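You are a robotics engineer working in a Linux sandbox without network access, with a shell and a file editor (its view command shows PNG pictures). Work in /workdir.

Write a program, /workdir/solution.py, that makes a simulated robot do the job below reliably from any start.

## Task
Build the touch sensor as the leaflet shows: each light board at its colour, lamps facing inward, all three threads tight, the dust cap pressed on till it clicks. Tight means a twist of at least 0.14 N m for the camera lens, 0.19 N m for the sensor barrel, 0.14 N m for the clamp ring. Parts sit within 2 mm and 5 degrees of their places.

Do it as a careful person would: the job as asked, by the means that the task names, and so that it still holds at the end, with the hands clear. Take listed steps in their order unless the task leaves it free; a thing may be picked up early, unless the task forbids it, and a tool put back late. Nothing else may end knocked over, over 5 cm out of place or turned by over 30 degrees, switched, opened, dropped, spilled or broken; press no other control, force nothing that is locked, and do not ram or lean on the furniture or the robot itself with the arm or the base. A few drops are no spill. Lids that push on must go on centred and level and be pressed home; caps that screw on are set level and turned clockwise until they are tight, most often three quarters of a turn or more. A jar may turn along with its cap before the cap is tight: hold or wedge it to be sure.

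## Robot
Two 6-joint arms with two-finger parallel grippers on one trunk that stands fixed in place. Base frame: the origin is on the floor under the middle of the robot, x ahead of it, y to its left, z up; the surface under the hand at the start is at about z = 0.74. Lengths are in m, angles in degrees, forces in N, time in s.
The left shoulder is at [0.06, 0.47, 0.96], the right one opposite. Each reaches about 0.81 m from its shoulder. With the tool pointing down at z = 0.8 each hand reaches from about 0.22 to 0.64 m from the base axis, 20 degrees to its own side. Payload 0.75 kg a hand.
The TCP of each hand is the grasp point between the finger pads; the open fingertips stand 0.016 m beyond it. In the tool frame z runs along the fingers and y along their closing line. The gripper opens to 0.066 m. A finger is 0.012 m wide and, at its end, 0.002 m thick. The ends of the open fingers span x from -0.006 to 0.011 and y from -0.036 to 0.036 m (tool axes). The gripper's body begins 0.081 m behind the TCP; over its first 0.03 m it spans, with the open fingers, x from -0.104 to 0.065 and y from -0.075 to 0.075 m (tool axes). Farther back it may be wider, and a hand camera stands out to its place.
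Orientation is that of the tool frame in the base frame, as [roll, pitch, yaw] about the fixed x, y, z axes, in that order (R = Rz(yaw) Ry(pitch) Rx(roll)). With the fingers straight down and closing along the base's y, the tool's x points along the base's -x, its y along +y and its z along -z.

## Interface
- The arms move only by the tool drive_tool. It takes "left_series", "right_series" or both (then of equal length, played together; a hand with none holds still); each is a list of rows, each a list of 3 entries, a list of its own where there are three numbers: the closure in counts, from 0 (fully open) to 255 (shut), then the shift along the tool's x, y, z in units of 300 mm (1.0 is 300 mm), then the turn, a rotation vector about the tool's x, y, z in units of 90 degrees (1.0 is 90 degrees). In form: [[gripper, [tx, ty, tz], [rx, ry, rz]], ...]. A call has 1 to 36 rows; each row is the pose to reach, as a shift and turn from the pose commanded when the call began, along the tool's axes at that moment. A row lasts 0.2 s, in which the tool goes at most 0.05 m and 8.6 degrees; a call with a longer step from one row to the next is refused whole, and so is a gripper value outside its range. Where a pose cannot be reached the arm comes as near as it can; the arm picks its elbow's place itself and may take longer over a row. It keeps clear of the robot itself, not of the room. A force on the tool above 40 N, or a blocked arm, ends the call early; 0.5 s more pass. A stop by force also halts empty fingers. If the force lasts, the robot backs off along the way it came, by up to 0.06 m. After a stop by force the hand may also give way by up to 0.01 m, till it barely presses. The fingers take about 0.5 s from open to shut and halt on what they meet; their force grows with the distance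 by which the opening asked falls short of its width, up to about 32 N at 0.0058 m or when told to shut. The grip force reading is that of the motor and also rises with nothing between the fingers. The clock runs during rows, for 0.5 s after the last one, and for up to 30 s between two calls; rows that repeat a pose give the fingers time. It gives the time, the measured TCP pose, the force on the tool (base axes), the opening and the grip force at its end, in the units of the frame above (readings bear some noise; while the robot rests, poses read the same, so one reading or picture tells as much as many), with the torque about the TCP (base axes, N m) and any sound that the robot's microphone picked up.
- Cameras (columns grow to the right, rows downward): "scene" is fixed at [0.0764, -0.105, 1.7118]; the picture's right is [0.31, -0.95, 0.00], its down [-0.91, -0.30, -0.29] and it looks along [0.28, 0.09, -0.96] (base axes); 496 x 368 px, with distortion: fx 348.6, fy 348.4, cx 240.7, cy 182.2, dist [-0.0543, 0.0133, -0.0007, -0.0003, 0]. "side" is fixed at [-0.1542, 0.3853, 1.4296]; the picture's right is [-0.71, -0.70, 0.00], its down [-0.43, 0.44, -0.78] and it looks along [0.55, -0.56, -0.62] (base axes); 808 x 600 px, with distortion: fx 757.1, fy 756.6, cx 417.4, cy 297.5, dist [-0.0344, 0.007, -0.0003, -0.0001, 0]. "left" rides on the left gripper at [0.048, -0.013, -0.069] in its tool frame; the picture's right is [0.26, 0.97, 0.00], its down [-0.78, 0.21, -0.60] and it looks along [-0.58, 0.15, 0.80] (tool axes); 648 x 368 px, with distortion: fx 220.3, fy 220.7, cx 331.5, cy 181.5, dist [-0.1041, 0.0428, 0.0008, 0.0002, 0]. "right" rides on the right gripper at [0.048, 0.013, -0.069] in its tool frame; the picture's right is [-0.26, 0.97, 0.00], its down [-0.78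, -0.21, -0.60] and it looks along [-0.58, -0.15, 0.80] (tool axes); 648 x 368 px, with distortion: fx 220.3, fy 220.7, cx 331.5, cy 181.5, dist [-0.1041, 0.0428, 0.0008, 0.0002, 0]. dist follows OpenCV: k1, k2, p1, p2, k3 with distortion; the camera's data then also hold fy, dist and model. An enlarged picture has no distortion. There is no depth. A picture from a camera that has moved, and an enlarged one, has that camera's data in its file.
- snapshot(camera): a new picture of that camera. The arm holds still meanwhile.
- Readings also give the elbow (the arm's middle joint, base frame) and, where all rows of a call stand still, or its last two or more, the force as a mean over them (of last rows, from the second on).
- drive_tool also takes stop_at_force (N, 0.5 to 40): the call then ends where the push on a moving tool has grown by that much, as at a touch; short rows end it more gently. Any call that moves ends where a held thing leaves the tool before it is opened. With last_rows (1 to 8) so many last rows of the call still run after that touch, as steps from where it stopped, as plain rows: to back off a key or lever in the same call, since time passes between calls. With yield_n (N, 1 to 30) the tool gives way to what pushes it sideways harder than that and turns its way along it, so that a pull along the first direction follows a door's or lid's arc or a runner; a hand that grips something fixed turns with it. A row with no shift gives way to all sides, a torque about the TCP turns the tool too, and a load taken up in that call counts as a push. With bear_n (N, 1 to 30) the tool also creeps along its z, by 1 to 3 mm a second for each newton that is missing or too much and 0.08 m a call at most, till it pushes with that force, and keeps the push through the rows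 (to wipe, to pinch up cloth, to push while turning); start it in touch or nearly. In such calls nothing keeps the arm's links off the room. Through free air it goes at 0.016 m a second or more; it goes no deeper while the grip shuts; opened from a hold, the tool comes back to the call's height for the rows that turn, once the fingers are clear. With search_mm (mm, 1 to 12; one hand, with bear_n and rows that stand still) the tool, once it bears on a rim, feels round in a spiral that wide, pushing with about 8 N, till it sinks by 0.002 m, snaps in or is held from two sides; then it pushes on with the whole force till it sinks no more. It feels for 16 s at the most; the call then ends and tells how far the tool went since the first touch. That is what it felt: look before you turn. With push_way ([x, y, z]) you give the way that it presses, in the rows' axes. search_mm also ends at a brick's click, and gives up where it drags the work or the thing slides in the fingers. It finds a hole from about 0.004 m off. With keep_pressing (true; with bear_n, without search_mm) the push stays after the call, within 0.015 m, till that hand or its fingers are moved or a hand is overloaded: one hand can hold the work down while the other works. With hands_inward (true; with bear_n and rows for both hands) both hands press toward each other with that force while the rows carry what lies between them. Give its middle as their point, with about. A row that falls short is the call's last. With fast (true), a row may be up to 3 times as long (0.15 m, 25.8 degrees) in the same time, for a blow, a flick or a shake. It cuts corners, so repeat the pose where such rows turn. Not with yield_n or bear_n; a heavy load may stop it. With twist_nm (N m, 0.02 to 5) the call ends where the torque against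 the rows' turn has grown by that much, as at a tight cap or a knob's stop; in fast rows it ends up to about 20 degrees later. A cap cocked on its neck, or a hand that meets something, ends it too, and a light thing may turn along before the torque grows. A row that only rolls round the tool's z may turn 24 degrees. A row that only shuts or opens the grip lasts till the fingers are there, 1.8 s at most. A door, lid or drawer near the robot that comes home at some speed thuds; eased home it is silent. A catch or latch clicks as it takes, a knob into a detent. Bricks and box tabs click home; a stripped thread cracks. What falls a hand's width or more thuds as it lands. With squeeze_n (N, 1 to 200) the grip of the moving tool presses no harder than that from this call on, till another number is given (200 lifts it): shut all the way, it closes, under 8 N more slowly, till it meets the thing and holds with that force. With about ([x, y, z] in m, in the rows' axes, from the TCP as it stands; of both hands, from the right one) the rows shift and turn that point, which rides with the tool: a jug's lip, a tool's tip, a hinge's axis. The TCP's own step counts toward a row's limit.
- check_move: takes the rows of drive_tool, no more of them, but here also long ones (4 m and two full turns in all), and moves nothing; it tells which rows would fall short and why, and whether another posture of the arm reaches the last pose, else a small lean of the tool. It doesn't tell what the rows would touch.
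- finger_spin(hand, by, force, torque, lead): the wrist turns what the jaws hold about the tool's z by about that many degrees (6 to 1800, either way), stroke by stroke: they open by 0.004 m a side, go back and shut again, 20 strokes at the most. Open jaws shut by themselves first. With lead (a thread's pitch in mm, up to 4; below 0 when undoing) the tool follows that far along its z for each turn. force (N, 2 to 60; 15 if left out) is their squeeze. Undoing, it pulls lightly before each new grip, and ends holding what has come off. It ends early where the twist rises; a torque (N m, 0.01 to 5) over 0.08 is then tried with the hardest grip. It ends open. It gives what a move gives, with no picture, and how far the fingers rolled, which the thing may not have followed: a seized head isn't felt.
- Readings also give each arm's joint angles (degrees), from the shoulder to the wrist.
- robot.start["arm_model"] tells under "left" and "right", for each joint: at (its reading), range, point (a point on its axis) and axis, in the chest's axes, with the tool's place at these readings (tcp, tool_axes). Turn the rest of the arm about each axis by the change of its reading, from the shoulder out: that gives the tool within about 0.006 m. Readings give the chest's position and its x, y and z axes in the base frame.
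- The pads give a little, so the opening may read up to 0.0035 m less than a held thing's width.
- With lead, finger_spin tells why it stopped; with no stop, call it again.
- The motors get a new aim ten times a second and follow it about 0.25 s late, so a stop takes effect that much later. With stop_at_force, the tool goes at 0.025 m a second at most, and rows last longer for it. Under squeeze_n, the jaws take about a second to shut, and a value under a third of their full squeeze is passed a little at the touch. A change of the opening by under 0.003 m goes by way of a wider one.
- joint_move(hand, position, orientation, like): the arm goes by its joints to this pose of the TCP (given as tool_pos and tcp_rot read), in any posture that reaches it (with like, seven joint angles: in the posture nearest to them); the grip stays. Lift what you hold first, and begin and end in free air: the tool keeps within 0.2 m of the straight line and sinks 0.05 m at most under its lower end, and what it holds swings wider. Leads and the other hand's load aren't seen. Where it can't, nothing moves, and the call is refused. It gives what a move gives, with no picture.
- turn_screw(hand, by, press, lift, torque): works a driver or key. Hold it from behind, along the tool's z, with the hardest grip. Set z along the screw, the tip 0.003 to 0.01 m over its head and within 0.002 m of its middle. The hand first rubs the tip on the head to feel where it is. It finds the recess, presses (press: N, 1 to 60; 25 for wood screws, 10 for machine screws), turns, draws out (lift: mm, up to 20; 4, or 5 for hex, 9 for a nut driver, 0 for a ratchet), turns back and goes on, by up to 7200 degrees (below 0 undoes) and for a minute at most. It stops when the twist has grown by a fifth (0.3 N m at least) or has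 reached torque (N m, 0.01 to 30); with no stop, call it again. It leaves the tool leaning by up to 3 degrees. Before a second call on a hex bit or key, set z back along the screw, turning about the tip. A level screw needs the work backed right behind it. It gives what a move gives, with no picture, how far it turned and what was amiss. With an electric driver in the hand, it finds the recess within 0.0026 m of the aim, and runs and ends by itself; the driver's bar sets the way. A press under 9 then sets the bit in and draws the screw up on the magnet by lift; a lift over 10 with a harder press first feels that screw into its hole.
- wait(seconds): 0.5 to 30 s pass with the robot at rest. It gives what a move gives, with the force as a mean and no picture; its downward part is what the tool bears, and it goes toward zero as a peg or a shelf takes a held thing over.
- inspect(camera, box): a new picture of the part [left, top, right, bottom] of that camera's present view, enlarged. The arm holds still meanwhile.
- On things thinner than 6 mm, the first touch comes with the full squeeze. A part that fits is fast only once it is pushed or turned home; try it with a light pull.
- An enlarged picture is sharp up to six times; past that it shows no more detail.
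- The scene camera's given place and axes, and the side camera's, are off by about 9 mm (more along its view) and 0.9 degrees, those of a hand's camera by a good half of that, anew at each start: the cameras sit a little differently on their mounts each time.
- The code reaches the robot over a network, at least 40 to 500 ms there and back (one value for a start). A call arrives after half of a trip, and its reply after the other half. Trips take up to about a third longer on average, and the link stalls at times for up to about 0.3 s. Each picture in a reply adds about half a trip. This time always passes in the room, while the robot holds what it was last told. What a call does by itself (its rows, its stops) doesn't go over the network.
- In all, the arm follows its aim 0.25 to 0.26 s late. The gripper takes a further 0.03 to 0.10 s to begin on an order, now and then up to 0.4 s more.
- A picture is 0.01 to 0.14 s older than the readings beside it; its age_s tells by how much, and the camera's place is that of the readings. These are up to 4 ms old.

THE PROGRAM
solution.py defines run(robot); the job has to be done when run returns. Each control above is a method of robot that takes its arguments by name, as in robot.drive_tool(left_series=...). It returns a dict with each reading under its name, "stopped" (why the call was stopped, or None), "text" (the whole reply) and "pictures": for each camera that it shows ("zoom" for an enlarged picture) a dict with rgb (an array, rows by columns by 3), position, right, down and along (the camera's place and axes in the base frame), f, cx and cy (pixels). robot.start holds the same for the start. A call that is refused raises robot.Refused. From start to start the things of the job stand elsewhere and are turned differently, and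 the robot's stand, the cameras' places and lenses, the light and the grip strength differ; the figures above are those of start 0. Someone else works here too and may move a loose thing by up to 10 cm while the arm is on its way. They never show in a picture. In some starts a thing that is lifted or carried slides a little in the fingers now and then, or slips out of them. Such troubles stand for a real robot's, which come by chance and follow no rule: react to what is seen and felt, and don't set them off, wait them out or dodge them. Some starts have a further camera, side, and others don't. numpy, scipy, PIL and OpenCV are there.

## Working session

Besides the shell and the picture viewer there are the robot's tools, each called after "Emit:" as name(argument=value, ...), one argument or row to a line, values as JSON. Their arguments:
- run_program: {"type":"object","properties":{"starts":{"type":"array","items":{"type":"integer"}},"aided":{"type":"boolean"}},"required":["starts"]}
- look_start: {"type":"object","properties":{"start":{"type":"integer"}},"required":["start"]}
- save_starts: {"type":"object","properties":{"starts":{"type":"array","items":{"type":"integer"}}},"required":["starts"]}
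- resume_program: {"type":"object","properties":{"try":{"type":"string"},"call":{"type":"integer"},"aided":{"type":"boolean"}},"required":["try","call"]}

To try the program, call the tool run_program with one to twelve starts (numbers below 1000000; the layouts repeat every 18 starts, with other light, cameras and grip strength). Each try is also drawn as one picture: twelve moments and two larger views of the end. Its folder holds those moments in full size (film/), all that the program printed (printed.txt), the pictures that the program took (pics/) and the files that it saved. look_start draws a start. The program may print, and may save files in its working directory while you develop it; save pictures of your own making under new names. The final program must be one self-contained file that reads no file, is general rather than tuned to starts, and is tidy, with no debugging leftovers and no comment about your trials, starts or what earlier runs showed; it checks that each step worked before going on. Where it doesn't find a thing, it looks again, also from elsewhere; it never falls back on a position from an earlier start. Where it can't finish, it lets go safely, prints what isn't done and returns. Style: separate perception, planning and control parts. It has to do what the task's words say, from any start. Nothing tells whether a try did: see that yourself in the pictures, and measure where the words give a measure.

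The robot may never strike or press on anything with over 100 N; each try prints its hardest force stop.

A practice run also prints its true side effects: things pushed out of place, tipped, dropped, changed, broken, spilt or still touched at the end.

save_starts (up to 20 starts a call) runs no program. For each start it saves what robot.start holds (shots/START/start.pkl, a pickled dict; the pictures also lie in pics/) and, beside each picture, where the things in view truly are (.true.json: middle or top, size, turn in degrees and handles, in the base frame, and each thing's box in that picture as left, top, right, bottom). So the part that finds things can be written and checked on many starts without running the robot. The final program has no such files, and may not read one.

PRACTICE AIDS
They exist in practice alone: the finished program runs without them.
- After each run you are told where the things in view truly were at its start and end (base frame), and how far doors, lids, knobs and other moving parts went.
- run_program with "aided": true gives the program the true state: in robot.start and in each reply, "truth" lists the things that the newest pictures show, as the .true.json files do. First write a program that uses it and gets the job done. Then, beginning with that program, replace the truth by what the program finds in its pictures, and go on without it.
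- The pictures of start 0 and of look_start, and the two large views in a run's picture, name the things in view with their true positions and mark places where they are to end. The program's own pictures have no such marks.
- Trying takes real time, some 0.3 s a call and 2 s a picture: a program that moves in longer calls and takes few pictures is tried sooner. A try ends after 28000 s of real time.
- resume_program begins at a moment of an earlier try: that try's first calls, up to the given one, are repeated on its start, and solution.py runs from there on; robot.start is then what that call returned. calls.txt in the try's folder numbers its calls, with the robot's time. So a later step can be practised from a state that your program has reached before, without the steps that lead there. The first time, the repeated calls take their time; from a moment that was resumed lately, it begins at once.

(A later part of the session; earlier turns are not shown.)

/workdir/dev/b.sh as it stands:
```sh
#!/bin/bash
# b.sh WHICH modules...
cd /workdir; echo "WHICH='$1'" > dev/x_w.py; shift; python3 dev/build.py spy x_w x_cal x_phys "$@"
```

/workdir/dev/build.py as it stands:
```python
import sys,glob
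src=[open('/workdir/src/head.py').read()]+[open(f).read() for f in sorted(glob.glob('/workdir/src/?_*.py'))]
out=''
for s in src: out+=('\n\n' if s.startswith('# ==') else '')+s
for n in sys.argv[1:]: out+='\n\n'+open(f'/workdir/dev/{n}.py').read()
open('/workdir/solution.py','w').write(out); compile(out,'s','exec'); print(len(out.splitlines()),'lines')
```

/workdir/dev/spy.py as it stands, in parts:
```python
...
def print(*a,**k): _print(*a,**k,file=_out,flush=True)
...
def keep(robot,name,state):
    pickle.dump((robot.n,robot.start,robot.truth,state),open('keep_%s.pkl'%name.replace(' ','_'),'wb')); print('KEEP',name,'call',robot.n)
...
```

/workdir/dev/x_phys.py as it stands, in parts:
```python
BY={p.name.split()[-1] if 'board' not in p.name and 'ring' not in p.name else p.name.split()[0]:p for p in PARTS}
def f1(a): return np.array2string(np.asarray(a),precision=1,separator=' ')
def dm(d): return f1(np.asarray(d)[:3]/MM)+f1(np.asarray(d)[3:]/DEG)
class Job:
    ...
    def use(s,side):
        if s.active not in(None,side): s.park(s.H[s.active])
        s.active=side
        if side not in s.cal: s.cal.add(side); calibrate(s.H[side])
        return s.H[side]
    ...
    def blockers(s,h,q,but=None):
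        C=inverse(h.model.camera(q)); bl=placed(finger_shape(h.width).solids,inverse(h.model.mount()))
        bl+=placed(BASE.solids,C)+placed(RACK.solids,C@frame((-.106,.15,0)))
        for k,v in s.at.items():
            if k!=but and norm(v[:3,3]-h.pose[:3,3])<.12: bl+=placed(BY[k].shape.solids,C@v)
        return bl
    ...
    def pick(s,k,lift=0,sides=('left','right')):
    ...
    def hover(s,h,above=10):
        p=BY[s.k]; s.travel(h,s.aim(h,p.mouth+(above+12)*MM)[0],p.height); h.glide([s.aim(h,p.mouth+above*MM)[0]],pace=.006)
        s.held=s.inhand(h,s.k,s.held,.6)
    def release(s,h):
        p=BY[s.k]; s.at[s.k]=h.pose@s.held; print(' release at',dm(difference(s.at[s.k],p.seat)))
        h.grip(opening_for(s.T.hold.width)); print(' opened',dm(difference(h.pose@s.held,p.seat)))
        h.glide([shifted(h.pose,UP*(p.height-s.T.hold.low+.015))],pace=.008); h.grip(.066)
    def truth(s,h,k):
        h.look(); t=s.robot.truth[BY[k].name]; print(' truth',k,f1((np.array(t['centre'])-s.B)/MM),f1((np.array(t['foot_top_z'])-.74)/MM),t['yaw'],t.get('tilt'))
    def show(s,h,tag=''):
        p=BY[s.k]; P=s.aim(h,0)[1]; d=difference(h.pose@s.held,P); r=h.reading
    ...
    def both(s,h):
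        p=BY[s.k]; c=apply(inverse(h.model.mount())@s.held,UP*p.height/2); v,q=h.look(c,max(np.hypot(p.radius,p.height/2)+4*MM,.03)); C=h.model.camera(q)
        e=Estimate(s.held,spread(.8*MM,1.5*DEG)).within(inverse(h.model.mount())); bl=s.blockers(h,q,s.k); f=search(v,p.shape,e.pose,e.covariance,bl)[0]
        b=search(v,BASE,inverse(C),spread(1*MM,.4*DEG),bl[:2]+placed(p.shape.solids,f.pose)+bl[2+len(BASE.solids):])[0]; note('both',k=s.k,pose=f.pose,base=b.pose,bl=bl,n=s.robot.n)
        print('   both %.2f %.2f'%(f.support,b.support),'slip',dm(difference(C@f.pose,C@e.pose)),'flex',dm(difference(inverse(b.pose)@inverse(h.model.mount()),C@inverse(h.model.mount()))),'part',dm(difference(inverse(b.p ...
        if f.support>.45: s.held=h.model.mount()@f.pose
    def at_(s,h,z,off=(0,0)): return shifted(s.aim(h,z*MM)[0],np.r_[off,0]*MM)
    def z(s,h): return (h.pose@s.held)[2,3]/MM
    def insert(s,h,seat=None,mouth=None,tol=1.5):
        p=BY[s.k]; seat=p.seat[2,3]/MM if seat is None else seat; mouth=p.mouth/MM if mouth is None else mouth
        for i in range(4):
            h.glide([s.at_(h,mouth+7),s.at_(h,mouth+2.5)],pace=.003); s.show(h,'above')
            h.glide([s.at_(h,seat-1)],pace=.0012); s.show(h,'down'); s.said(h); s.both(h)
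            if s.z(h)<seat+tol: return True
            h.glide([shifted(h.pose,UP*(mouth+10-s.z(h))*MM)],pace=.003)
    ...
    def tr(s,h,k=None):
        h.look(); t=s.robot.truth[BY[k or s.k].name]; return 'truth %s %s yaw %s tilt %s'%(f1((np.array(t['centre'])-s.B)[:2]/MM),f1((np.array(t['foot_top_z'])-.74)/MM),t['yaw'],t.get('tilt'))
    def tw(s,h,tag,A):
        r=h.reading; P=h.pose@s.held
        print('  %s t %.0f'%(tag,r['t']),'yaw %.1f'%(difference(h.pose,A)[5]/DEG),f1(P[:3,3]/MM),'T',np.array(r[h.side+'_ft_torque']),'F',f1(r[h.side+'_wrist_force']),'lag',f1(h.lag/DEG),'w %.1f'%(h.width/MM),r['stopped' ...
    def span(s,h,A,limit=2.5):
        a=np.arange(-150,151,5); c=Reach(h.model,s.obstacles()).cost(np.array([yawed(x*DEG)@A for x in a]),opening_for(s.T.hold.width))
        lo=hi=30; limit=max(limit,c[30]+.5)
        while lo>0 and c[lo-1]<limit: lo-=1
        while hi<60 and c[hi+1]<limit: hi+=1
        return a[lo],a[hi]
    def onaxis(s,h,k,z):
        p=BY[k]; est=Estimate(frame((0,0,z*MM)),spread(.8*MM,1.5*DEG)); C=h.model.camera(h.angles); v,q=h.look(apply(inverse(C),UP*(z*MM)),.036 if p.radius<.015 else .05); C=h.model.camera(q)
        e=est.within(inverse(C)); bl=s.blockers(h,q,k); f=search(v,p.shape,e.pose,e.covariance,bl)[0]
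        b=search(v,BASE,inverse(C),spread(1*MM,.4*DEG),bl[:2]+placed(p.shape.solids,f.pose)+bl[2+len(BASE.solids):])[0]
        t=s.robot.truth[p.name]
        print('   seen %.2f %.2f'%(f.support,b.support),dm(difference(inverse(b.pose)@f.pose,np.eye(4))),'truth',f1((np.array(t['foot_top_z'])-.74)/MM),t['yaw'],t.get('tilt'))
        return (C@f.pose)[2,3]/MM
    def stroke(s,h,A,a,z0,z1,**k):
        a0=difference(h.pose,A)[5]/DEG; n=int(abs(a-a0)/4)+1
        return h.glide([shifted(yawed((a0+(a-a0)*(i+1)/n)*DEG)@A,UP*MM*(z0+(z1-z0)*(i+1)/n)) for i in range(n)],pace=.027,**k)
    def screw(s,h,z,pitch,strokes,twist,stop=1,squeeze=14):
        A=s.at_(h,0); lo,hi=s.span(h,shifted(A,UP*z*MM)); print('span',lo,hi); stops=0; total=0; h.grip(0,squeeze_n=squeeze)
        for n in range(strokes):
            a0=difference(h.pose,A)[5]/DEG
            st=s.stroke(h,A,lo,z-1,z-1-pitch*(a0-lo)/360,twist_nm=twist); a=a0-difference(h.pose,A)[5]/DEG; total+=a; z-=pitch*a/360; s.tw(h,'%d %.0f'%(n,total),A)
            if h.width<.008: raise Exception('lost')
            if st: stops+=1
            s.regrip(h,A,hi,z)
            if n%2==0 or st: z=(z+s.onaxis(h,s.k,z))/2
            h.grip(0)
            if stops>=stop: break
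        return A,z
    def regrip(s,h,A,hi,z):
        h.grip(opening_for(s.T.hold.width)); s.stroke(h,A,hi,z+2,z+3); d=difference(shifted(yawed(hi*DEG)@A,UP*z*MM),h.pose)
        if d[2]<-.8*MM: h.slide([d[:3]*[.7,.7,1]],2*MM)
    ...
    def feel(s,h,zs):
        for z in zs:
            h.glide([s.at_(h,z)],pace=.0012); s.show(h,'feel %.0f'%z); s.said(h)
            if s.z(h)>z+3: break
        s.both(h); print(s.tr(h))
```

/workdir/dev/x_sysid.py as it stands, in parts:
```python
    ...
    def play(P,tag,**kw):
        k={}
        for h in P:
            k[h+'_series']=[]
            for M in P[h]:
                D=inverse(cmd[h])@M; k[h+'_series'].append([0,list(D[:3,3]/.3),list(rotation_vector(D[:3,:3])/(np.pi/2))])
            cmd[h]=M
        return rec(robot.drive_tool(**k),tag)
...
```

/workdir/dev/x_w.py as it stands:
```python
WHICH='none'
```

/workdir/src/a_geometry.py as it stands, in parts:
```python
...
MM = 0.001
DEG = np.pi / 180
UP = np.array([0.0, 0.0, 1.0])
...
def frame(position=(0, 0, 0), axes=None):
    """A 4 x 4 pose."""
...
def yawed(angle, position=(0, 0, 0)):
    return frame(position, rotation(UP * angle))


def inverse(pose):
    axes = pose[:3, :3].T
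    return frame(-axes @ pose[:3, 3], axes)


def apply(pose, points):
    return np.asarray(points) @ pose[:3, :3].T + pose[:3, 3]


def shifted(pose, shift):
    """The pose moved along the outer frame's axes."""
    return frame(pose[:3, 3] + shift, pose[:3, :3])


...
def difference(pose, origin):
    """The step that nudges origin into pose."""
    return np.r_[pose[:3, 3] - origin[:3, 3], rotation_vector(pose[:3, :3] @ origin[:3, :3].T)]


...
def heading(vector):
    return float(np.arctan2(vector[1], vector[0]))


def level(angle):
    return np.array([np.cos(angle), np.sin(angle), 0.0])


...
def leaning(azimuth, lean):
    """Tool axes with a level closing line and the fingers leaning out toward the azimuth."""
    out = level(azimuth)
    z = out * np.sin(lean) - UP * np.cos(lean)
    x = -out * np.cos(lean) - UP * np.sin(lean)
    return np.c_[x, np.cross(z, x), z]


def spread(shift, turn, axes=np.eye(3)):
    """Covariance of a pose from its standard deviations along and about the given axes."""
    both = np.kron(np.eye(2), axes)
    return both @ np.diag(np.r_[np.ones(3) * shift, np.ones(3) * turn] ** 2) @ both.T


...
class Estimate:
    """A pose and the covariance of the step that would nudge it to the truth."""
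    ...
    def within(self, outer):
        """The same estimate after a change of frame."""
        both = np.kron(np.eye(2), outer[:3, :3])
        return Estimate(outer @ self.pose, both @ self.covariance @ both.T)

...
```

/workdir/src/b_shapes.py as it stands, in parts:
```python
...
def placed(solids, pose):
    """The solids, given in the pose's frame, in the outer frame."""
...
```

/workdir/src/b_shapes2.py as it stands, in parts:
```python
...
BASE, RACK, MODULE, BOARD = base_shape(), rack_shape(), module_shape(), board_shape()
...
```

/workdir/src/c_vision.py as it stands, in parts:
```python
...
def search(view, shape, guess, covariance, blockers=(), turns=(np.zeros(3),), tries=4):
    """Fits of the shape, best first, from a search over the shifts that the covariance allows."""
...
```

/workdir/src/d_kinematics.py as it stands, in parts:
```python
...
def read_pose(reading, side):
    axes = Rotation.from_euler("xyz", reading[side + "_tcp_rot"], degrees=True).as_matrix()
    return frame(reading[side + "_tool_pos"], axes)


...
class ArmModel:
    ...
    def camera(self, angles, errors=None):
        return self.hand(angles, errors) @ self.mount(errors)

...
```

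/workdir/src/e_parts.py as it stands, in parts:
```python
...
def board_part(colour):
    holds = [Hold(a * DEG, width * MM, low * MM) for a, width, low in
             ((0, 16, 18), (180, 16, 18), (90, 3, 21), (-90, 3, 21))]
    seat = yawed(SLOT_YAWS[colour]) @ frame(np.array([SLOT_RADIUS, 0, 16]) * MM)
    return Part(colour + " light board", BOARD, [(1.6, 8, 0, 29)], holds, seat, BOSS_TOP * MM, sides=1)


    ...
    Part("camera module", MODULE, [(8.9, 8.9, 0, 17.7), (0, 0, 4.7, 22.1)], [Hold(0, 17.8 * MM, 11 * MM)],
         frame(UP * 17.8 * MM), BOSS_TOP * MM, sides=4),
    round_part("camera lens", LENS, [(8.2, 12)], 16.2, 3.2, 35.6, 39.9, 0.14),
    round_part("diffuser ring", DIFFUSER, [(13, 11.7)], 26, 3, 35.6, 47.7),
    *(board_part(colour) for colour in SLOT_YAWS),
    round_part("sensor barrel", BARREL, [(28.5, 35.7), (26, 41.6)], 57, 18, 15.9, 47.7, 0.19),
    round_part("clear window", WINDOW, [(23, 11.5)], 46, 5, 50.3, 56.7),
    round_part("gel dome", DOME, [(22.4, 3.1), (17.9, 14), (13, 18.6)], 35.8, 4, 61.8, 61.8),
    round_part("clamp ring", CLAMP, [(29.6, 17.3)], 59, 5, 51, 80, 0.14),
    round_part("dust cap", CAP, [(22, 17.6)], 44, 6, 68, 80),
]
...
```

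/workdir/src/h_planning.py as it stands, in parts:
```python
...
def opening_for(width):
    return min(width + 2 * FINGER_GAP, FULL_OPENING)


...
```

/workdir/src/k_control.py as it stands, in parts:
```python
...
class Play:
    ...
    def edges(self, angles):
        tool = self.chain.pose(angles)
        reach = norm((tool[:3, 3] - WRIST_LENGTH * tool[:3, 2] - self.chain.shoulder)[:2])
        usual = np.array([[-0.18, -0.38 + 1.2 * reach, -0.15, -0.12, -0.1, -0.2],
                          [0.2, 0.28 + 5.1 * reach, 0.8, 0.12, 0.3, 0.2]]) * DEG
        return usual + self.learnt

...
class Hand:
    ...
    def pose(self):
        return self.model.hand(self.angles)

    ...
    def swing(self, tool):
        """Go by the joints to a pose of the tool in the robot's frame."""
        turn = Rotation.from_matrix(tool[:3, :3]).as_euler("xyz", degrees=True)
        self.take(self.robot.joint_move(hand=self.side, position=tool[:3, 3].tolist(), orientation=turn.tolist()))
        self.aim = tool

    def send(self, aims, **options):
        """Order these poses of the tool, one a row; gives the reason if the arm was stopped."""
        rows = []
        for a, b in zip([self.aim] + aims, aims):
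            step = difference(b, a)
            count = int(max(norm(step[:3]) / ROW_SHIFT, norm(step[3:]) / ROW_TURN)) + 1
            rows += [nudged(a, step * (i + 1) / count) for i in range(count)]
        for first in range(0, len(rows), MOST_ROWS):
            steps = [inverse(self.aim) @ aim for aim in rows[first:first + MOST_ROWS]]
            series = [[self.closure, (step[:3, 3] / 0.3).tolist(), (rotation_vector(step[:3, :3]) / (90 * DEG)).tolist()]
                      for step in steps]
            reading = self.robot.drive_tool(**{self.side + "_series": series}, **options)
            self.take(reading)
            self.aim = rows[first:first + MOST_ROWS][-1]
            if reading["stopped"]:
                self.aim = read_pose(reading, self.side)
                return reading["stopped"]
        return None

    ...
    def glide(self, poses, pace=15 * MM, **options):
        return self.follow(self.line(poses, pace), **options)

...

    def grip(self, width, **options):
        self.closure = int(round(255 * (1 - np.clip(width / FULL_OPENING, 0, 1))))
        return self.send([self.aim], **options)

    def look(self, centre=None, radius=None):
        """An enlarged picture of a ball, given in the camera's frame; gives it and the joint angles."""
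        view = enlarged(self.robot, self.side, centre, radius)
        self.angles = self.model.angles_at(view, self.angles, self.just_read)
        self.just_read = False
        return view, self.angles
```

```bash
cd /workdir; python3 - <<'E'
p='src/k_control.py'; s=open(p).read()
s=s.replace('''    def grip(self, width, **options):''','''    def relax(self):
        """Order each joint to the middle of its play, where it neither pushes nor creeps."""
        return self.send([self.chain.pose(self.angles - self.play.edges(self.angles).mean(axis=0))] * 2)

    def grip(self, width, **options):''')
s=s.replace('''                self.aim = read_pose(reading, self.side)
                return''','''                self.aim = read_pose(reading, self.side)
                self.play.learnt -= self.play.edges(self.angles).mean(axis=0)
                return''')
open(p,'w').write(s)
p='src/e_parts.py'; s=open(p).read()
s=s.replace("SLOT_RADIUS, 0, 16])","SLOT_RADIUS, 0, 18.3])")
s=s.replace("frame(UP * 17.8 * MM)","frame(UP * 18 * MM)")
s=s.replace("16.2, 3.2, 35.6, 39.9","16.2, 3.2, 36.2, 40.1").replace("26, 3, 35.6, 47.7","26, 4, 35.9, 48.2").replace("57, 18, 15.9, 47.7","57, 18, 16.2, 48.2")
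s=s.replace("46, 5, 50.3, 56.7","46, 5, 51.7, 58.2").replace("35.8, 4, 61.8, 61.8","35.8, 4.5, 63.7, 63.7").replace("59, 5, 51, 80","59, 6, 52.4, 82").replace("44, 6, 68, 80","44, 7, 70, 82")
open(p,'w').write(s)
p='dev/x_phys.py'; s=open(p).read()
s=s.replace("h.grip(opening_for(s.T.hold.width)); print(' opened'","h.relax(); h.grip(opening_for(s.T.hold.width)); print(' opened'")
s=s.replace("h.glide([s.at_(h,seat-1)],pace=.0012)","h.glide([s.at_(h,seat-.3)],pace=.0012)")
s=s.replace("st=s.stroke(h,A,lo,z-1,z-1-pitch*(a0-lo)/360,twist_nm=twist)","st=s.stroke(h,A,lo,z-1,z-1-pitch*(a0-lo)/360,**({'twist_nm':twist} if twist else {}))")
s=s.replace("            if stops>=stop: break\n","            if stops>=stop or total>until: break\n").replace("stop=1,squeeze=14):","stop=1,squeeze=14,until=1e9):")
s=s.replace("'T',np.array(r[h.side+'_ft_torque']),'F',f1(r[h.side+'_wrist_force'])","'t5 %.2f'%np.dot(r[h.side+'_ft_torque'],read_pose(r,h.side)[:3,2])")
s=s.replace("r['stopped'] or '',[l[:120]","(r['stopped'] or '')[:20],[l[:120]")
s=s.replace("""t['yaw'],t.get('tilt'))
        return (C@f.pose)[2,3]/MM""","""t['yaw'],t.get('tilt'),s.robot.truth['camera module']['yaw'] if k=='lens' else '')
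        return (C@f.pose)[2,3]/MM""")
s+='''    def tighten(s,h,A,z,twists,squeeze=200):
        lo,hi=s.span(h,shifted(A,UP*z*MM)); mid=min(hi,lo+55)
        for t in twists:
            s.regrip(h,A,mid,z); s.onaxis(h,s.k,z); h.grip(0,squeeze_n=squeeze); s.tw(h,'grip %.0f'%h.reading[h.side+'_gripper_force'],A)
            s.stroke(h,A,mid-50,z-1,z-1,twist_nm=t); s.tw(h,'twist %.2f'%t,A)
        s.regrip(h,A,mid,z); s.onaxis(h,s.k,z); s.at[s.k]=frame((0,0,z*MM)); h.glide([shifted(h.pose,UP*.04)],pace=.008); h.grip(.066,squeeze_n=20)
    def bandtest(s,h,tag):
        P=frame((0,0,.13),leaning(heading(-h.model.shoulder),30*DEG)); out=level(heading(-h.model.shoulder)); o=[]
        for Q in(P,shifted(P,out*.03-UP*.02)@yawed(.1),P): h.glide([Q],pace=.008); o.append(h.lag/DEG)
        print(' band',tag,o[1],o[2],dm(difference(h.pose,P)))
    def reset(s,h):
        h.swing(h.chain.pose(h.angles)); h.play.learnt*=0
    def board(s,h,k):
        seat=BY[k].seat; v,q=h.look(apply(inverse(h.model.camera(h.angles)),UP*.03),.04); C=h.model.camera(q); bl=s.blockers(h,q,k)
        b=search(v,BASE,inverse(C),spread(1*MM,.4*DEG),bl[:2]+bl[2+len(BASE.solids):]+placed(BOARD.solids,inverse(C)@seat))[0]; est=Estimate(seat,spread(.5*MM,np.array([2,4,2])*DEG,seat[:3,:3])).within(b.pose)
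        f=search(v,BOARD,est.pose,est.covariance,bl,turns=[(b.pose@seat)[:3,1]*a*DEG for a in(-4,0,4)])[0]
        print('   board %.2f'%f.support,dm(difference(inverse(seat)@inverse(b.pose)@f.pose,np.eye(4))),s.robot.truth[BY[k].name]['tilt'])
'''
open(p,'w').write(s)
E
cat > dev/x_1.py <<'E'
def go(robot):
    J=Job(robot); kind={(50,0):'lens',(45,5):'lens',(45,10):'barrel'}[(round(J.B[0]*100),round(J.B[1]*100))]
    J.use('left'); J.use('right')
    keep(robot,'cal',J)
    if kind=='lens':
        h=J.pick('module'); J.hover(h); J.both(h)
        if not J.insert(h): return
        J.release(h)
        h=J.pick('lens'); J.hover(h); J.both(h); J.insert(h,38)
        J.A,J.zz=J.screw(h,38,.7,22,0,until=1080); keep(robot,'seated',J); J.tighten(h,J.A,36.2,(.12,.16,.2,.25))
        J.bandtest(h,'after stop'); J.reset(h); J.bandtest(h,'after swing')
        h=J.pick('diffuser'); J.hover(h); J.both(h); J.insert(h); J.release(h); print(J.tr(h)); keep(robot,'diffuser',J)
        for k in('red','green','blue'):
            h=J.pick(k); J.hover(h,26); J.both(h); J.insert(h); J.release(h); J.board(h,k)
        keep(robot,'boards',J)
    if kind=='barrel':
        h=J.pick('barrel'); J.hover(h); J.both(h); J.insert(h,19,26)
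        J.A,J.zz=J.screw(h,19,1,16,0,squeeze=8,until=1080); J.tighten(h,J.A,16.2,(.2,.3),14)
        J.bandtest(h,'after stop'); J.reset(h); J.bandtest(h,'after swing'); keep(robot,'barrel',J)
        h=J.pick('window'); J.hover(h); J.both(h); J.insert(h,53.5); J.release(h); print(J.tr(h)); keep(robot,'window',J)
        h=J.pick('dome'); J.hover(h); J.both(h); J.insert(h); J.release(h); print(J.tr(h)); keep(robot,'dome',J)
        h=J.pick('clamp'); J.hover(h); J.both(h); J.feel(h,(74,68,63,59,56,53,50)); z=J.z(h)
        J.A,J.zz=J.screw(h,z,1,16,0,squeeze=8,until=1300); J.tighten(h,J.A,J.zz,(.15,.25),14); J.reset(h); keep(robot,'clamp',J)
        h=J.pick('cap'); J.hover(h); J.both(h); keep(robot,'cap',J); J.feel(h,(80,76,73,70,67,64,61))
E
dev/b.sh none x_1
```

```text
1349 lines
```

Emit:
run_program(
  starts=[8,11,9],
  aided=true,
)

```text
start 8: the program ran to its end; ended at 671 s after 320 calls; force stops 0; side effects: none; picture: runs/030_start8/film.png
truly, at the start (base frame, m): camera module middle [0.35, -0.057, 0.751], turned 165.0 degrees; diffuser ring middle [0.586, -0.026, 0.746], turned 165.0 degrees; red light board middle [0.392, 0.102, 0.76], turned -90.0 degrees; green light board middle [0.392, 0.198, 0.76], turned -90.0 degrees; blue light board middle [0.392, 0.15, 0.76], turned -90.0 degrees; clear window middle [0.383, 0.044, 0.746], turned -87.0 degrees; gel dome middle [0.369, -0.238, 0.749], turned 180.0 degrees; camera lens middle [0.474, -0.229, 0.746], turned -177.0 degrees; sensor barrel middle [0.406, -0.152, 0.761], turned -76.0 degrees; clamp ring middle [0.55, 0.099, 0.749], turned -60.0 degrees; dust cap middle [0.521, -0.161, 0.749], turned 170.0 degrees; tennis ball middle [0.573, 0.255, 0.777],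 turned -90.0 degrees; orange plug middle [0.494, 0.358, 0.746], turned -90.0 degrees; orange lead middle [0.396, 0.4, 0.743]; orange plug middle [0.494, 0.442, 0.746], turned -90.0 degrees
truly, at the end (base frame, m): camera module middle [0.498, 0.0, 0.769], turned 90.0 degrees; diffuser ring middle [0.499, 0.001, 0.782], turned -151.0 degrees; red light board middle [0.557, 0.025, 0.747], turned -89.0 degrees; green light board middle [0.49, 0.015, 0.773], turned 29.0 degrees; blue light board middle [0.532, -0.061, 0.742], turned 89.0 degrees; clear window middle [0.383, 0.044, 0.746], turned -87.0 degrees; gel dome middle [0.369, -0.238, 0.749], turned 180.0 degrees; camera lens middle [0.498, 0.0, 0.782], turned 1.0 degrees; sensor barrel middle [0.406, -0.152, 0.761], turned -76.0 degrees; clamp ring middle [0.55, 0.099, 0.749], turned -60.0 degrees; dust cap middle [0.521, -0.161, 0.749], turned 170.0 degrees; sensor leaflet middle [0.766, 0.021, 0.873], turned -90.0 degrees; tennis ball middle [0.573, 0.255, 0.777], turned -90.0 degrees; orange plug middle [0.494, 0.358, 0.746], turned -90.0 degrees; white cloth tray middle [0.558, -0.425, 0.757], turned -90.0 degrees; orange lead middle [0.396, 0.4, 0.743]
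real 853 s, cpu 17 s

start 11: the program ran to its end; ended at 538 s after 261 calls; force stops 0; side effects: none; picture: runs/030_start11/film.png
truly, at the start (base frame, m): camera module middle [0.38, 0.271, 0.751], turned -83.0 degrees; diffuser ring middle [0.377, 0.157, 0.746], turned 157.0 degrees; red light board middle [0.342, 0.152, 0.76], turned -90.0 degrees; green light board middle [0.342, 0.248, 0.76], turned -90.0 degrees; blue light board middle [0.342, 0.2, 0.76], turned -90.0 degrees; clear window middle [0.278, -0.124, 0.746], turned 85.0 degrees; gel dome middle [0.368, -0.135, 0.749], turned 93.0 degrees; camera lens middle [0.564, 0.031, 0.746], turned -127.0 degrees; sensor barrel middle [0.418, 0.337, 0.761], turned 59.0 degrees; clamp ring middle [0.421, -0.055, 0.749], turned 165.0 degrees; dust cap middle [0.469, -0.167, 0.749], turned 20.0 degrees; tennis ball middle [0.523, 0.305, 0.777], turned -90.0 degrees; orange plug middle [0.444, 0.408, 0.746], turned -90.0 degrees; orange lead middle [0.346, 0.45, 0.743]; orange plug middle [0.444, 0.492, 0.746], turned -90.0 degrees; green plug middle [0.445, 0.551, 0.747], turned -90.0 degrees
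truly, at the end (base frame, m): camera module middle [0.448, 0.051, 0.769], turned 90.0 degrees; diffuser ring middle [0.449, 0.051, 0.782], turned 105.0 degrees; red light board middle [0.466, 0.05, 0.773], turned -90.0 degrees; green light board middle [0.439, 0.066, 0.773], turned 30.0 degrees; blue light board middle [0.439, 0.036, 0.773], turned 150.0 degrees; clear window middle [0.278, -0.124, 0.746], turned 85.0 degrees; gel dome middle [0.368, -0.135, 0.749], turned 93.0 degrees; camera lens middle [0.448, 0.051, 0.782], turned -38.0 degrees; sensor barrel middle [0.418, 0.337, 0.761], turned 59.0 degrees; clamp ring middle [0.421, -0.055, 0.749], turned 165.0 degrees; dust cap middle [0.469, -0.167, 0.749], turned 20.0 degrees; sensor leaflet middle [0.713, 0.066, 0.873], turned -85.0 degrees; tennis ball middle [0.523, 0.305, 0.777], turned -90.0 degrees; orange plug middle [0.444, 0.408, 0.746], turned -90.0 degrees; white cloth tray middle [0.508, -0.375, 0.757], turned -90.0 degrees; orange lead middle [0.346, 0.45, 0.743]
real 704 s, cpu 14 s

start 9: the program ran to its end; ended at 689 s after 269 calls; force stops 0; side effects: ts cap is still touched; picture: runs/030_start9/film.png
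truly, at the start (base frame, m): camera module middle [0.402, 0.3, 0.751], turned 57.0 degrees; diffuser ring middle [0.503, -0.064, 0.746], turned 69.0 degrees; red light board middle [0.342, 0.202, 0.76], turned -90.0 degrees; green light board middle [0.342, 0.298, 0.76], turned -90.0 degrees; blue light board middle [0.342, 0.25, 0.76], turned -90.0 degrees; clear window middle [0.359, -0.002, 0.746], turned -160.0 degrees; gel dome middle [0.352, -0.09, 0.749], turned 13.0 degrees; camera lens middle [0.378, 0.101, 0.746], turned 98.0 degrees; sensor barrel middle [0.315, 0.113, 0.761], turned 177.0 degrees; clamp ring middle [0.484, 0.2, 0.749], turned 76.0 degrees; dust cap middle [0.435, -0.092, 0.749], turned -132.0 degrees; tennis ball middle [0.523, 0.355, 0.777], turned -90.0 degrees; orange plug middle [0.444, 0.458, 0.746], turned -90.0 degrees; orange lead middle [0.346, 0.5, 0.743]; orange plug middle [0.444, 0.542, 0.746], turned -90.0 degrees; green plug middle [0.445, 0.601, 0.747], turned -90.0 degrees
truly, at the end (base frame, m): camera module middle [0.402, 0.3, 0.751], turned 57.0 degrees; diffuser ring middle [0.503, -0.064, 0.746], turned 69.0 degrees; red light board middle [0.342, 0.202, 0.76], turned -90.0 degrees; green light board middle [0.342, 0.298, 0.76], turned -90.0 degrees; blue light board middle [0.342, 0.25, 0.76], turned -90.0 degrees; clear window middle [0.448, 0.1, 0.798], turned -139.0 degrees; gel dome middle [0.448, 0.1, 0.814], turned 3.0 degrees; camera lens middle [0.378, 0.101, 0.746], turned 98.0 degrees; sensor barrel middle [0.448, 0.1, 0.777], turned -154.0 degrees; clamp ring middle [0.448, 0.1, 0.801], turned 66.0 degrees; dust cap middle [0.449, 0.099, 0.82], turned 168.0 degrees; sensor leaflet middle [0.71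, 0.107, 0.873], turned -102.0 degrees; tennis ball middle [0.523, 0.355, 0.777], turned -90.0 degrees; orange plug middle [0.444, 0.458, 0.746], turned -90.0 degrees; orange lead middle [0.346, 0.5, 0.743]; white cloth tray middle [0.508, -0.325, 0.757], turned -90.0 degrees
real 868 s, cpu 15 s
```

```bash
cd /workdir; for s in 8 11; do sed -n '/KEEP seated/,$p' runs/030_start$s/out.txt | grep -v -E "travel|locate|inhand|settle|above" | sed 's/ lag \[[^]]*\]//; s/ press.*//; s/flex.*part/part/' | cut -c1-200; echo; done
```

```text
KEEP seated call 159
   seen 0.75 0.84 [-0.1  0.  36.4][-0.3 -0.1 -0.1] truth [36. 48.] 12.0 0 90.0
  grip 32 t 369 yaw -24.8 [-0.9  2.  40.6] t5 -0.06 w 14.8  
  twist 0.12 t 372 yaw -74.3 [ 1.5  0.3 38.8] t5 -0.20 w 14.8  
   seen 0.82 0.84 [-0.1 -0.1 36.2][-0.1  0.1 -0.1] truth [36. 48.] -1.0 0 87.0
  grip 33 t 379 yaw -25.0 [-0.1 -0.2 36.1] t5 -0.04 w 14.8  
  twist 0.16 t 383 yaw -74.4 [ 1.3 -0.1 36. ] t5 -0.18 w 14.8  
   seen 0.81 0.82 [-0.1  0.  36.2][-0.1  0.1 -0.1] truth [36. 48.] -2.0 0 87.0
  grip 32 t 390 yaw -24.9 [ 0.3  0.8 36.6] t5 0.03 w 14.8  
  twist 0.20 t 394 yaw -74.3 [ 0.2 -0.  36.3] t5 -0.23 w 14.8  
   seen 0.82 0.84 [-0.1 -0.  36.2][-0.1  0.  -0.1] truth [36. 48.] -3.0 0 87.0
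  grip 32 t 401 yaw -25.0 [ 0.4  0.6 36.3] t5 -0.06 w 14.8  
  twist 0.25 t 404 yaw -74.5 [ 0.6  0.  35.8] t5 -0.18 w 14.8  
   seen 0.81 0.84 [-0.1  0.  36.2][-0.   0.1 -0.1] truth [36. 48.] -3.0 0 87.0
 band after stop [ 0.11  0.47  0.59 -0.01  0.24 -0.22] [ 0.07  2.98 -0.41 -0.18  0.65  0.44] [ 0.6 -0.2  1.9][ 0.1  0.1 -0.3]
 band after swing [ 0.14  0.26  1.36  0.06 -0.49 -0.37] [ 0.04  3.11 -0.12  0.03  0.07  0.24] [ 0.3  0.7 -0.5][ 0.2 -0.  -0.1]
PICK diffuser right lean 35 cost 1.5 Hold(azimuth=0, width=0.026000000000000002, low=0.004)
 grip 24.8 17.6 [ 1.8  0.  -0.2][ 0.   0.5 -0.1]
   both 0.81 0.86 slip [-0.1 -0.2  0.1][-0.1  0.   0. ] part [-1.4 -1.  55.8][-0.3  0.3  0.1]
  down t 455 [-0.3  0.  36. ][ 0.2 -0.2 -0. ]
   both 0.79 0.84 slip [-0.  0. -0.][0.  0.1 0. ] part [-0.2  0.  35.9][ 0.4 -0.1  0. ]
 release at [-0.3  0.3 -0. ][ 0.2 -0.3 40.1]
 opened [-0.6 -0.2  0.3][ 0.1 -0.2 40.3]
truth [-1.  1.] [36. 48.] yaw -155.0 tilt 0
KEEP diffuser call 215
PICK red left lean 40 cost 2.9 Hold(azimuth=0.0, width=0.016, low=0.018000000000000002)
 grip 15.1 18.5 [-0.  -2.5 -1.4][ 0.2 -0.1  0.2]
   both 0.91 0.94 slip [ 0.  -0.  -0.1][ 0.   0.  -0.1] part [-0.1  1.3 48.9][-0.   0.2 -0. ]
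  down t 504 [ 0.4 -0.7 22.4][-0.1  0.   0. ]
   both 0.95 0.86 slip [-0.   0.1 -0.1][ 0.1  0.9 -0.1] part [ 0.6 -0.4 22.4][-0.   0.9 -0.2]
  down t 512 [ 0.7 -0.7 22. ][-0.1 -0.6 -0.3]
   both 0.95 0.86 slip [-0.2 -0.   0. ][ 0.1  0.5 -0.1] part [ 0.9 -0.5 22.2][ 0.  -0.1 -0.4]
  down t 520 [ 1.3 -3.5 25.8][-0.3 -0.8 -0.5]
   both 0.91 0.85 slip [-0.3 -0.   0. ][-0.   0.5  0. ] part [ 1.3 -3.2 25.9][-0.3 -0.3 -0.4]
  down t 529 [ 0.5 -0.9 22.5][-0.2  0.   0.1]
   both 0.95 0.87 slip [-0.2  0.   0. ][-0.   0.4 -0. ] part [ 0.6 -0.5 22.5][-0.1  0.4  0.1]
 release at [-0.5 -1.7 18.3][-0.5  0.4  0. ]
 opened [-0.8 -1.2 18.4][-0.4  0.4  0.2]
   board 0.29 [ 0.1 -0.   0.1][ 0.6  4.  -0. ] 108
PICK green left lean 20 cost 0.3 Hold(azimuth=3.141592653589793, width=0.016, low=0.018000000000000002)
 grip 15.1 20.5 [ 0.8 -0.  -2.2][-0.1  0.3  0. ]
   both 0.85 0.89 slip [ 0.  -0.1 -0.1][-0.   0.1 -0. ] part [-2.2  2.  44.3][0.3 0.9 0.1]
  down t 572 [ 1.1 -0.2 24.5][-0.  -0.2 -0.2]
   both 0.85 0.86 slip [-0.2  0.3  0. ][0.7 0.3 0.1] part [ 0.7  0.  24.5][ 0.6  0.1 -0.1]
  down t 581 [ 1.1 -0.1 24.3][-0.1 -0.3 -0.1]
   both 0.88 0.87 slip [-0.2  0.2 -0.1][0.5 0.5 0. ] part [ 0.6  0.1 24.4][ 0.4  0.3 -0.1]
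  down t 589 [ 0.9 -0.1 24. ][-0.1 -0.2 -0.1]
   both 0.89 0.87 slip [-0.1  0.1 -0.2][0.6 0.5 0.2] part [ 0.3 -0.1 23.9][0.4 0.3 0. ]
  down t 597 [ 0.6  0.1 18.3][ 0.  -0.  -0.1]
   both 0.97 0.86 slip [-0.   0.1 -0.1][0.5 0.3 0.1] part [ 0.6  0.1 18.4][ 0.5  0.2 -0. ]
 release at [ 0.8 -0.1 -0.1][ 0.5  0.2 -0. ]
 opened [ 1.  -0.3 -0.4][ 0.5  0.  -0.1]
   board 0.89 [ 0.3 -0.5  0.3][-0.3  1.1 -0.2] 0
PICK blue left lean -15 cost 2003.4 Hold(azimuth=-1.5707963267948966, width=0.003, low=0.021)
 grip 3.2 19.6 [ 0.2  0.4 -0.5][-0.1 -0.   0.2]
   both 0.90 0.83 slip [0.1 0.  0.3][-0.  0.  0.] part [-2.1  2.7 45.8][0.3 1.2 0.2]
  down t 635 [ 2.9 -1.9 25.3][-0.5 -0.7 -0.2]
   both 0.79 0.87 slip [ 0.7 -2.3  0. ][-2.8  1.1 -0.1] part [ 3.2 -3.7 25.1][-3.1  0.8 -0.2]
  down t 644 [ 2.9 -3.  24.2][-0.5 -0.8 -0.1]
   both 0.66 0.89 slip [-0.8  0.7  0.9][1.  0.8 2.5] part [ 1.6 -1.7 25.4][0.8 0.3 2.5]
  down t 654 [ 2.2 -3.5 24.9][-0.8 -0.6 -0.1]
   both 0.75 0.88 slip [-0.  -0.8  0.7][-1.3  0.4  1.6] part [ 2.1 -4.  25.6][-1.8  0.1  1.6]
  down t 663 [ 2.5 -2.7 27.8][-0.5 -0.7 -0. ]
   both 0.74 0.88 slip [-1.4  1.6 -0.3][ 1.7 -0.4  0.4] part [ 0.8 -0.9 27.7][ 1.4 -0.9  0.5]
 release at [ 3.8 -0.7 19.5][ 1.  -1.1  0.6]
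 opened [ 2.7  0.8 17.7][ 1.3 -0.9  0.6]
   board 0.48 [1.  0.3 0.1][-2.4 -2.8 -0.2] 90
KEEP boards call 320

KEEP seated call 131
   seen 0.83 0.85 [-0.2  0.2 36.3][-0.   0.1  0.1] truth [36. 48.] -5.0 0 88.0
  grip 33 t 315 yaw -95.3 [ 0.2  0.2 36.7] t5 0.06 w 14.5  
  twist 0.12 t 318 yaw -144.7 [ 0.2  0.  36.7] t5 -0.17 w 14.7  
   seen 0.83 0.85 [-0.1 -0.1 36.2][-0.1  0.1  0. ] truth [36. 48.] -40.0 0 87.0
  grip 33 t 325 yaw -94.9 [-0.5  0.6 38.2] t5 0.07 w 14.5  
  twist 0.16 t 329 yaw -144.8 [-0.6 -3.  37.7] t5 -0.22 w 14.3  
   seen 0.82 0.85 [ 0.3 -0.4 36.1][-0.3  0.3  0. ] truth [36. 48.] -38.0 0 89.0
  grip 33 t 336 yaw -95.4 [-0.2  0.  38.9] t5 0.07 w 14.5  
  twist 0.20 t 342 yaw -145.2 [-0.2 -2.8 38.5] t5 -0.18 w 14.0  
   seen 0.83 0.85 [ 0.2  0.2 36.2][-0.4  0.2  0. ] truth [36. 48.] -37.0 0 90.0
  grip 33 t 348 yaw -95.0 [-0.9  0.3 38.4] t5 0.03 w 14.5  
  twist 0.25 t 351 yaw -144.7 [-0.3 -3.2 37.7] t5 -0.23 w 14.0  
   seen 0.84 0.84 [ 0.1 -0.  36.1][ 0. -0.  0.] truth [36. 48.] -40.0 0 88.0
 band after stop [-0.05  0.46  0.7  -0.54  0.01  0.62] [0.17 2.36 0.39 0.   0.23 0.04] [-1.4  1.7 -0.5][-0.1  0.3  0.2]
 band after swing [ 0.08  0.17  0.96 -0.15  0.17  0.65] [ 0.11  2.78 -0.33 -0.29  0.41 -0.08] [ 1.1  0.3 -0.5][ 0.1 -0.   0.1]
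PICK diffuser left lean 5 cost 0.1 Hold(azimuth=0, width=0.026000000000000002, low=0.004)
 grip 24.8 17.4 [1.1 1.7 0. ][-0.2 -0.   0.1]
   both 0.87 0.80 slip [-0. -0. -0.][-0.1  0.1  0. ] part [-2.6  1.5 54.4][ 0.3  0.3 -0.2]
  down t 401 [ 0.3 -0.3 35.9][-0.  -0.1  0.1]
   both 0.86 0.80 slip [-0.  0.  0.][0. 0. 0.] part [ 0.  -0.4 35.9][-0.  -0.2  0.1]
 release at [ 0.3 -0.6 -0.2][  0.1  -0.1 -39.9]
 opened [ 1.2 -0.6  0.2][  0.1  -0.3 -39.9]
truth [ 0. -1.] [36. 48.] yaw 119.0 tilt 0
KEEP diffuser call 189
PICK red left lean 10 cost 0.3 Hold(azimuth=0.0, width=0.016, low=0.018000000000000002)
 grip 15.0 19.1 [-0.2 -0.3 -0.8][0.2 0.1 0.3]
   both 0.77 0.84 slip [ 0.  -0.  -0.1][0.  0.1 0.1] part [-1.5  0.4 49.3][ 0.2 -0.3 -0. ]
  down t 436 [ 4.4 -1.9 27.5][-0.7 -0.8  0. ]
   both 0.76 0.79 slip [-0.4 -0.1 -0.1][-0.2  1.  -0.2] part [ 3.8 -1.9 27.6][-1.  -0.  -0.2]
  down t 444 [ 0.1 -0.3 19.6][0.1 0.1 0.2]
   both 0.95 0.76 slip [-0.1 -0.   0. ][-0.   0.3 -0.1] part [-0.1 -0.3 19.7][0.  0.4 0.1]
 release at [-0.  -0.3  1.3][0.1 0.4 0.1]
 opened [ 0.8 -0.9  1.2][-0.   0.1  0. ]
   board 0.90 [-0.1  0.1  0. ][ 0.7 -3.5  0.4] 3
PICK green left lean 5 cost 0.0 Hold(azimuth=3.141592653589793, width=0.016, low=0.018000000000000002)
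 grip 15.0 19.6 [-0.9 -0.4 -0.4][ 0.2 -0.3 -0. ]
   both 0.86 0.85 slip [-0.  0. -0.][ 0.1 -0.2  0.2] part [-2.3  1.  47.3][0.4 0.1 0.1]
  down t 485 [-0.5  0.2 18.8][0.2 0.2 0.1]
   both 0.87 0.87 slip [ 0.   0.  -0.1][ 0.2  0.1 -0.1] part [-0.6  0.3 19. ][0.3 0.1 0. ]
 release at [-0.4  0.1  0.6][ 0.3  0.3 -0. ]
 opened [-0.4 -0.8  0.6][0.  0.2 0. ]
   board 0.86 [-0.  -0.1  0.3][-0.7  0.6  0.1] 0
PICK blue left lean 5 cost 0.6 Hold(azimuth=0.0, width=0.016, low=0.018000000000000002)
 grip 15.0 19.5 [-0.4  0.7 -0.2][-0.2 -0.   0.1]
   both 0.84 0.79 slip [-0.  0.  0.][-0.  -0.   0.1] part [-1.5  0.9 49.2][-0.1 -0.3  0.2]
  down t 523 [-1.6 -8.5 26.6][-1.3 -0.8 -0.5]
   both 0.69 0.66 slip [ 0.  -0.1 -0.2][ 0.  -0.1  0.1] part [-1.9 -8.2 27.3][-1.4 -1.  -0.4]
  down t 532 [ 0.2 -0.3 18.6][ 0.1  0.  -0. ]
   both 0.90 0.62 slip [ 0.1  0.1 -0.2][ 0.4 -0.3  0.1] part [-0.3 -0.  18.7][ 0.4 -0.4  0.1]
 release at [ 0.2 -0.2  0.1][ 0.5 -0.3  0. ]
 opened [-0.2 -0.5  0.6][ 0.3 -0.3  0.1]
   board 0.88 [ 0.  -0.2 -0. ][ 0.6 -0.3  0.3] 0
KEEP boards call 261
```

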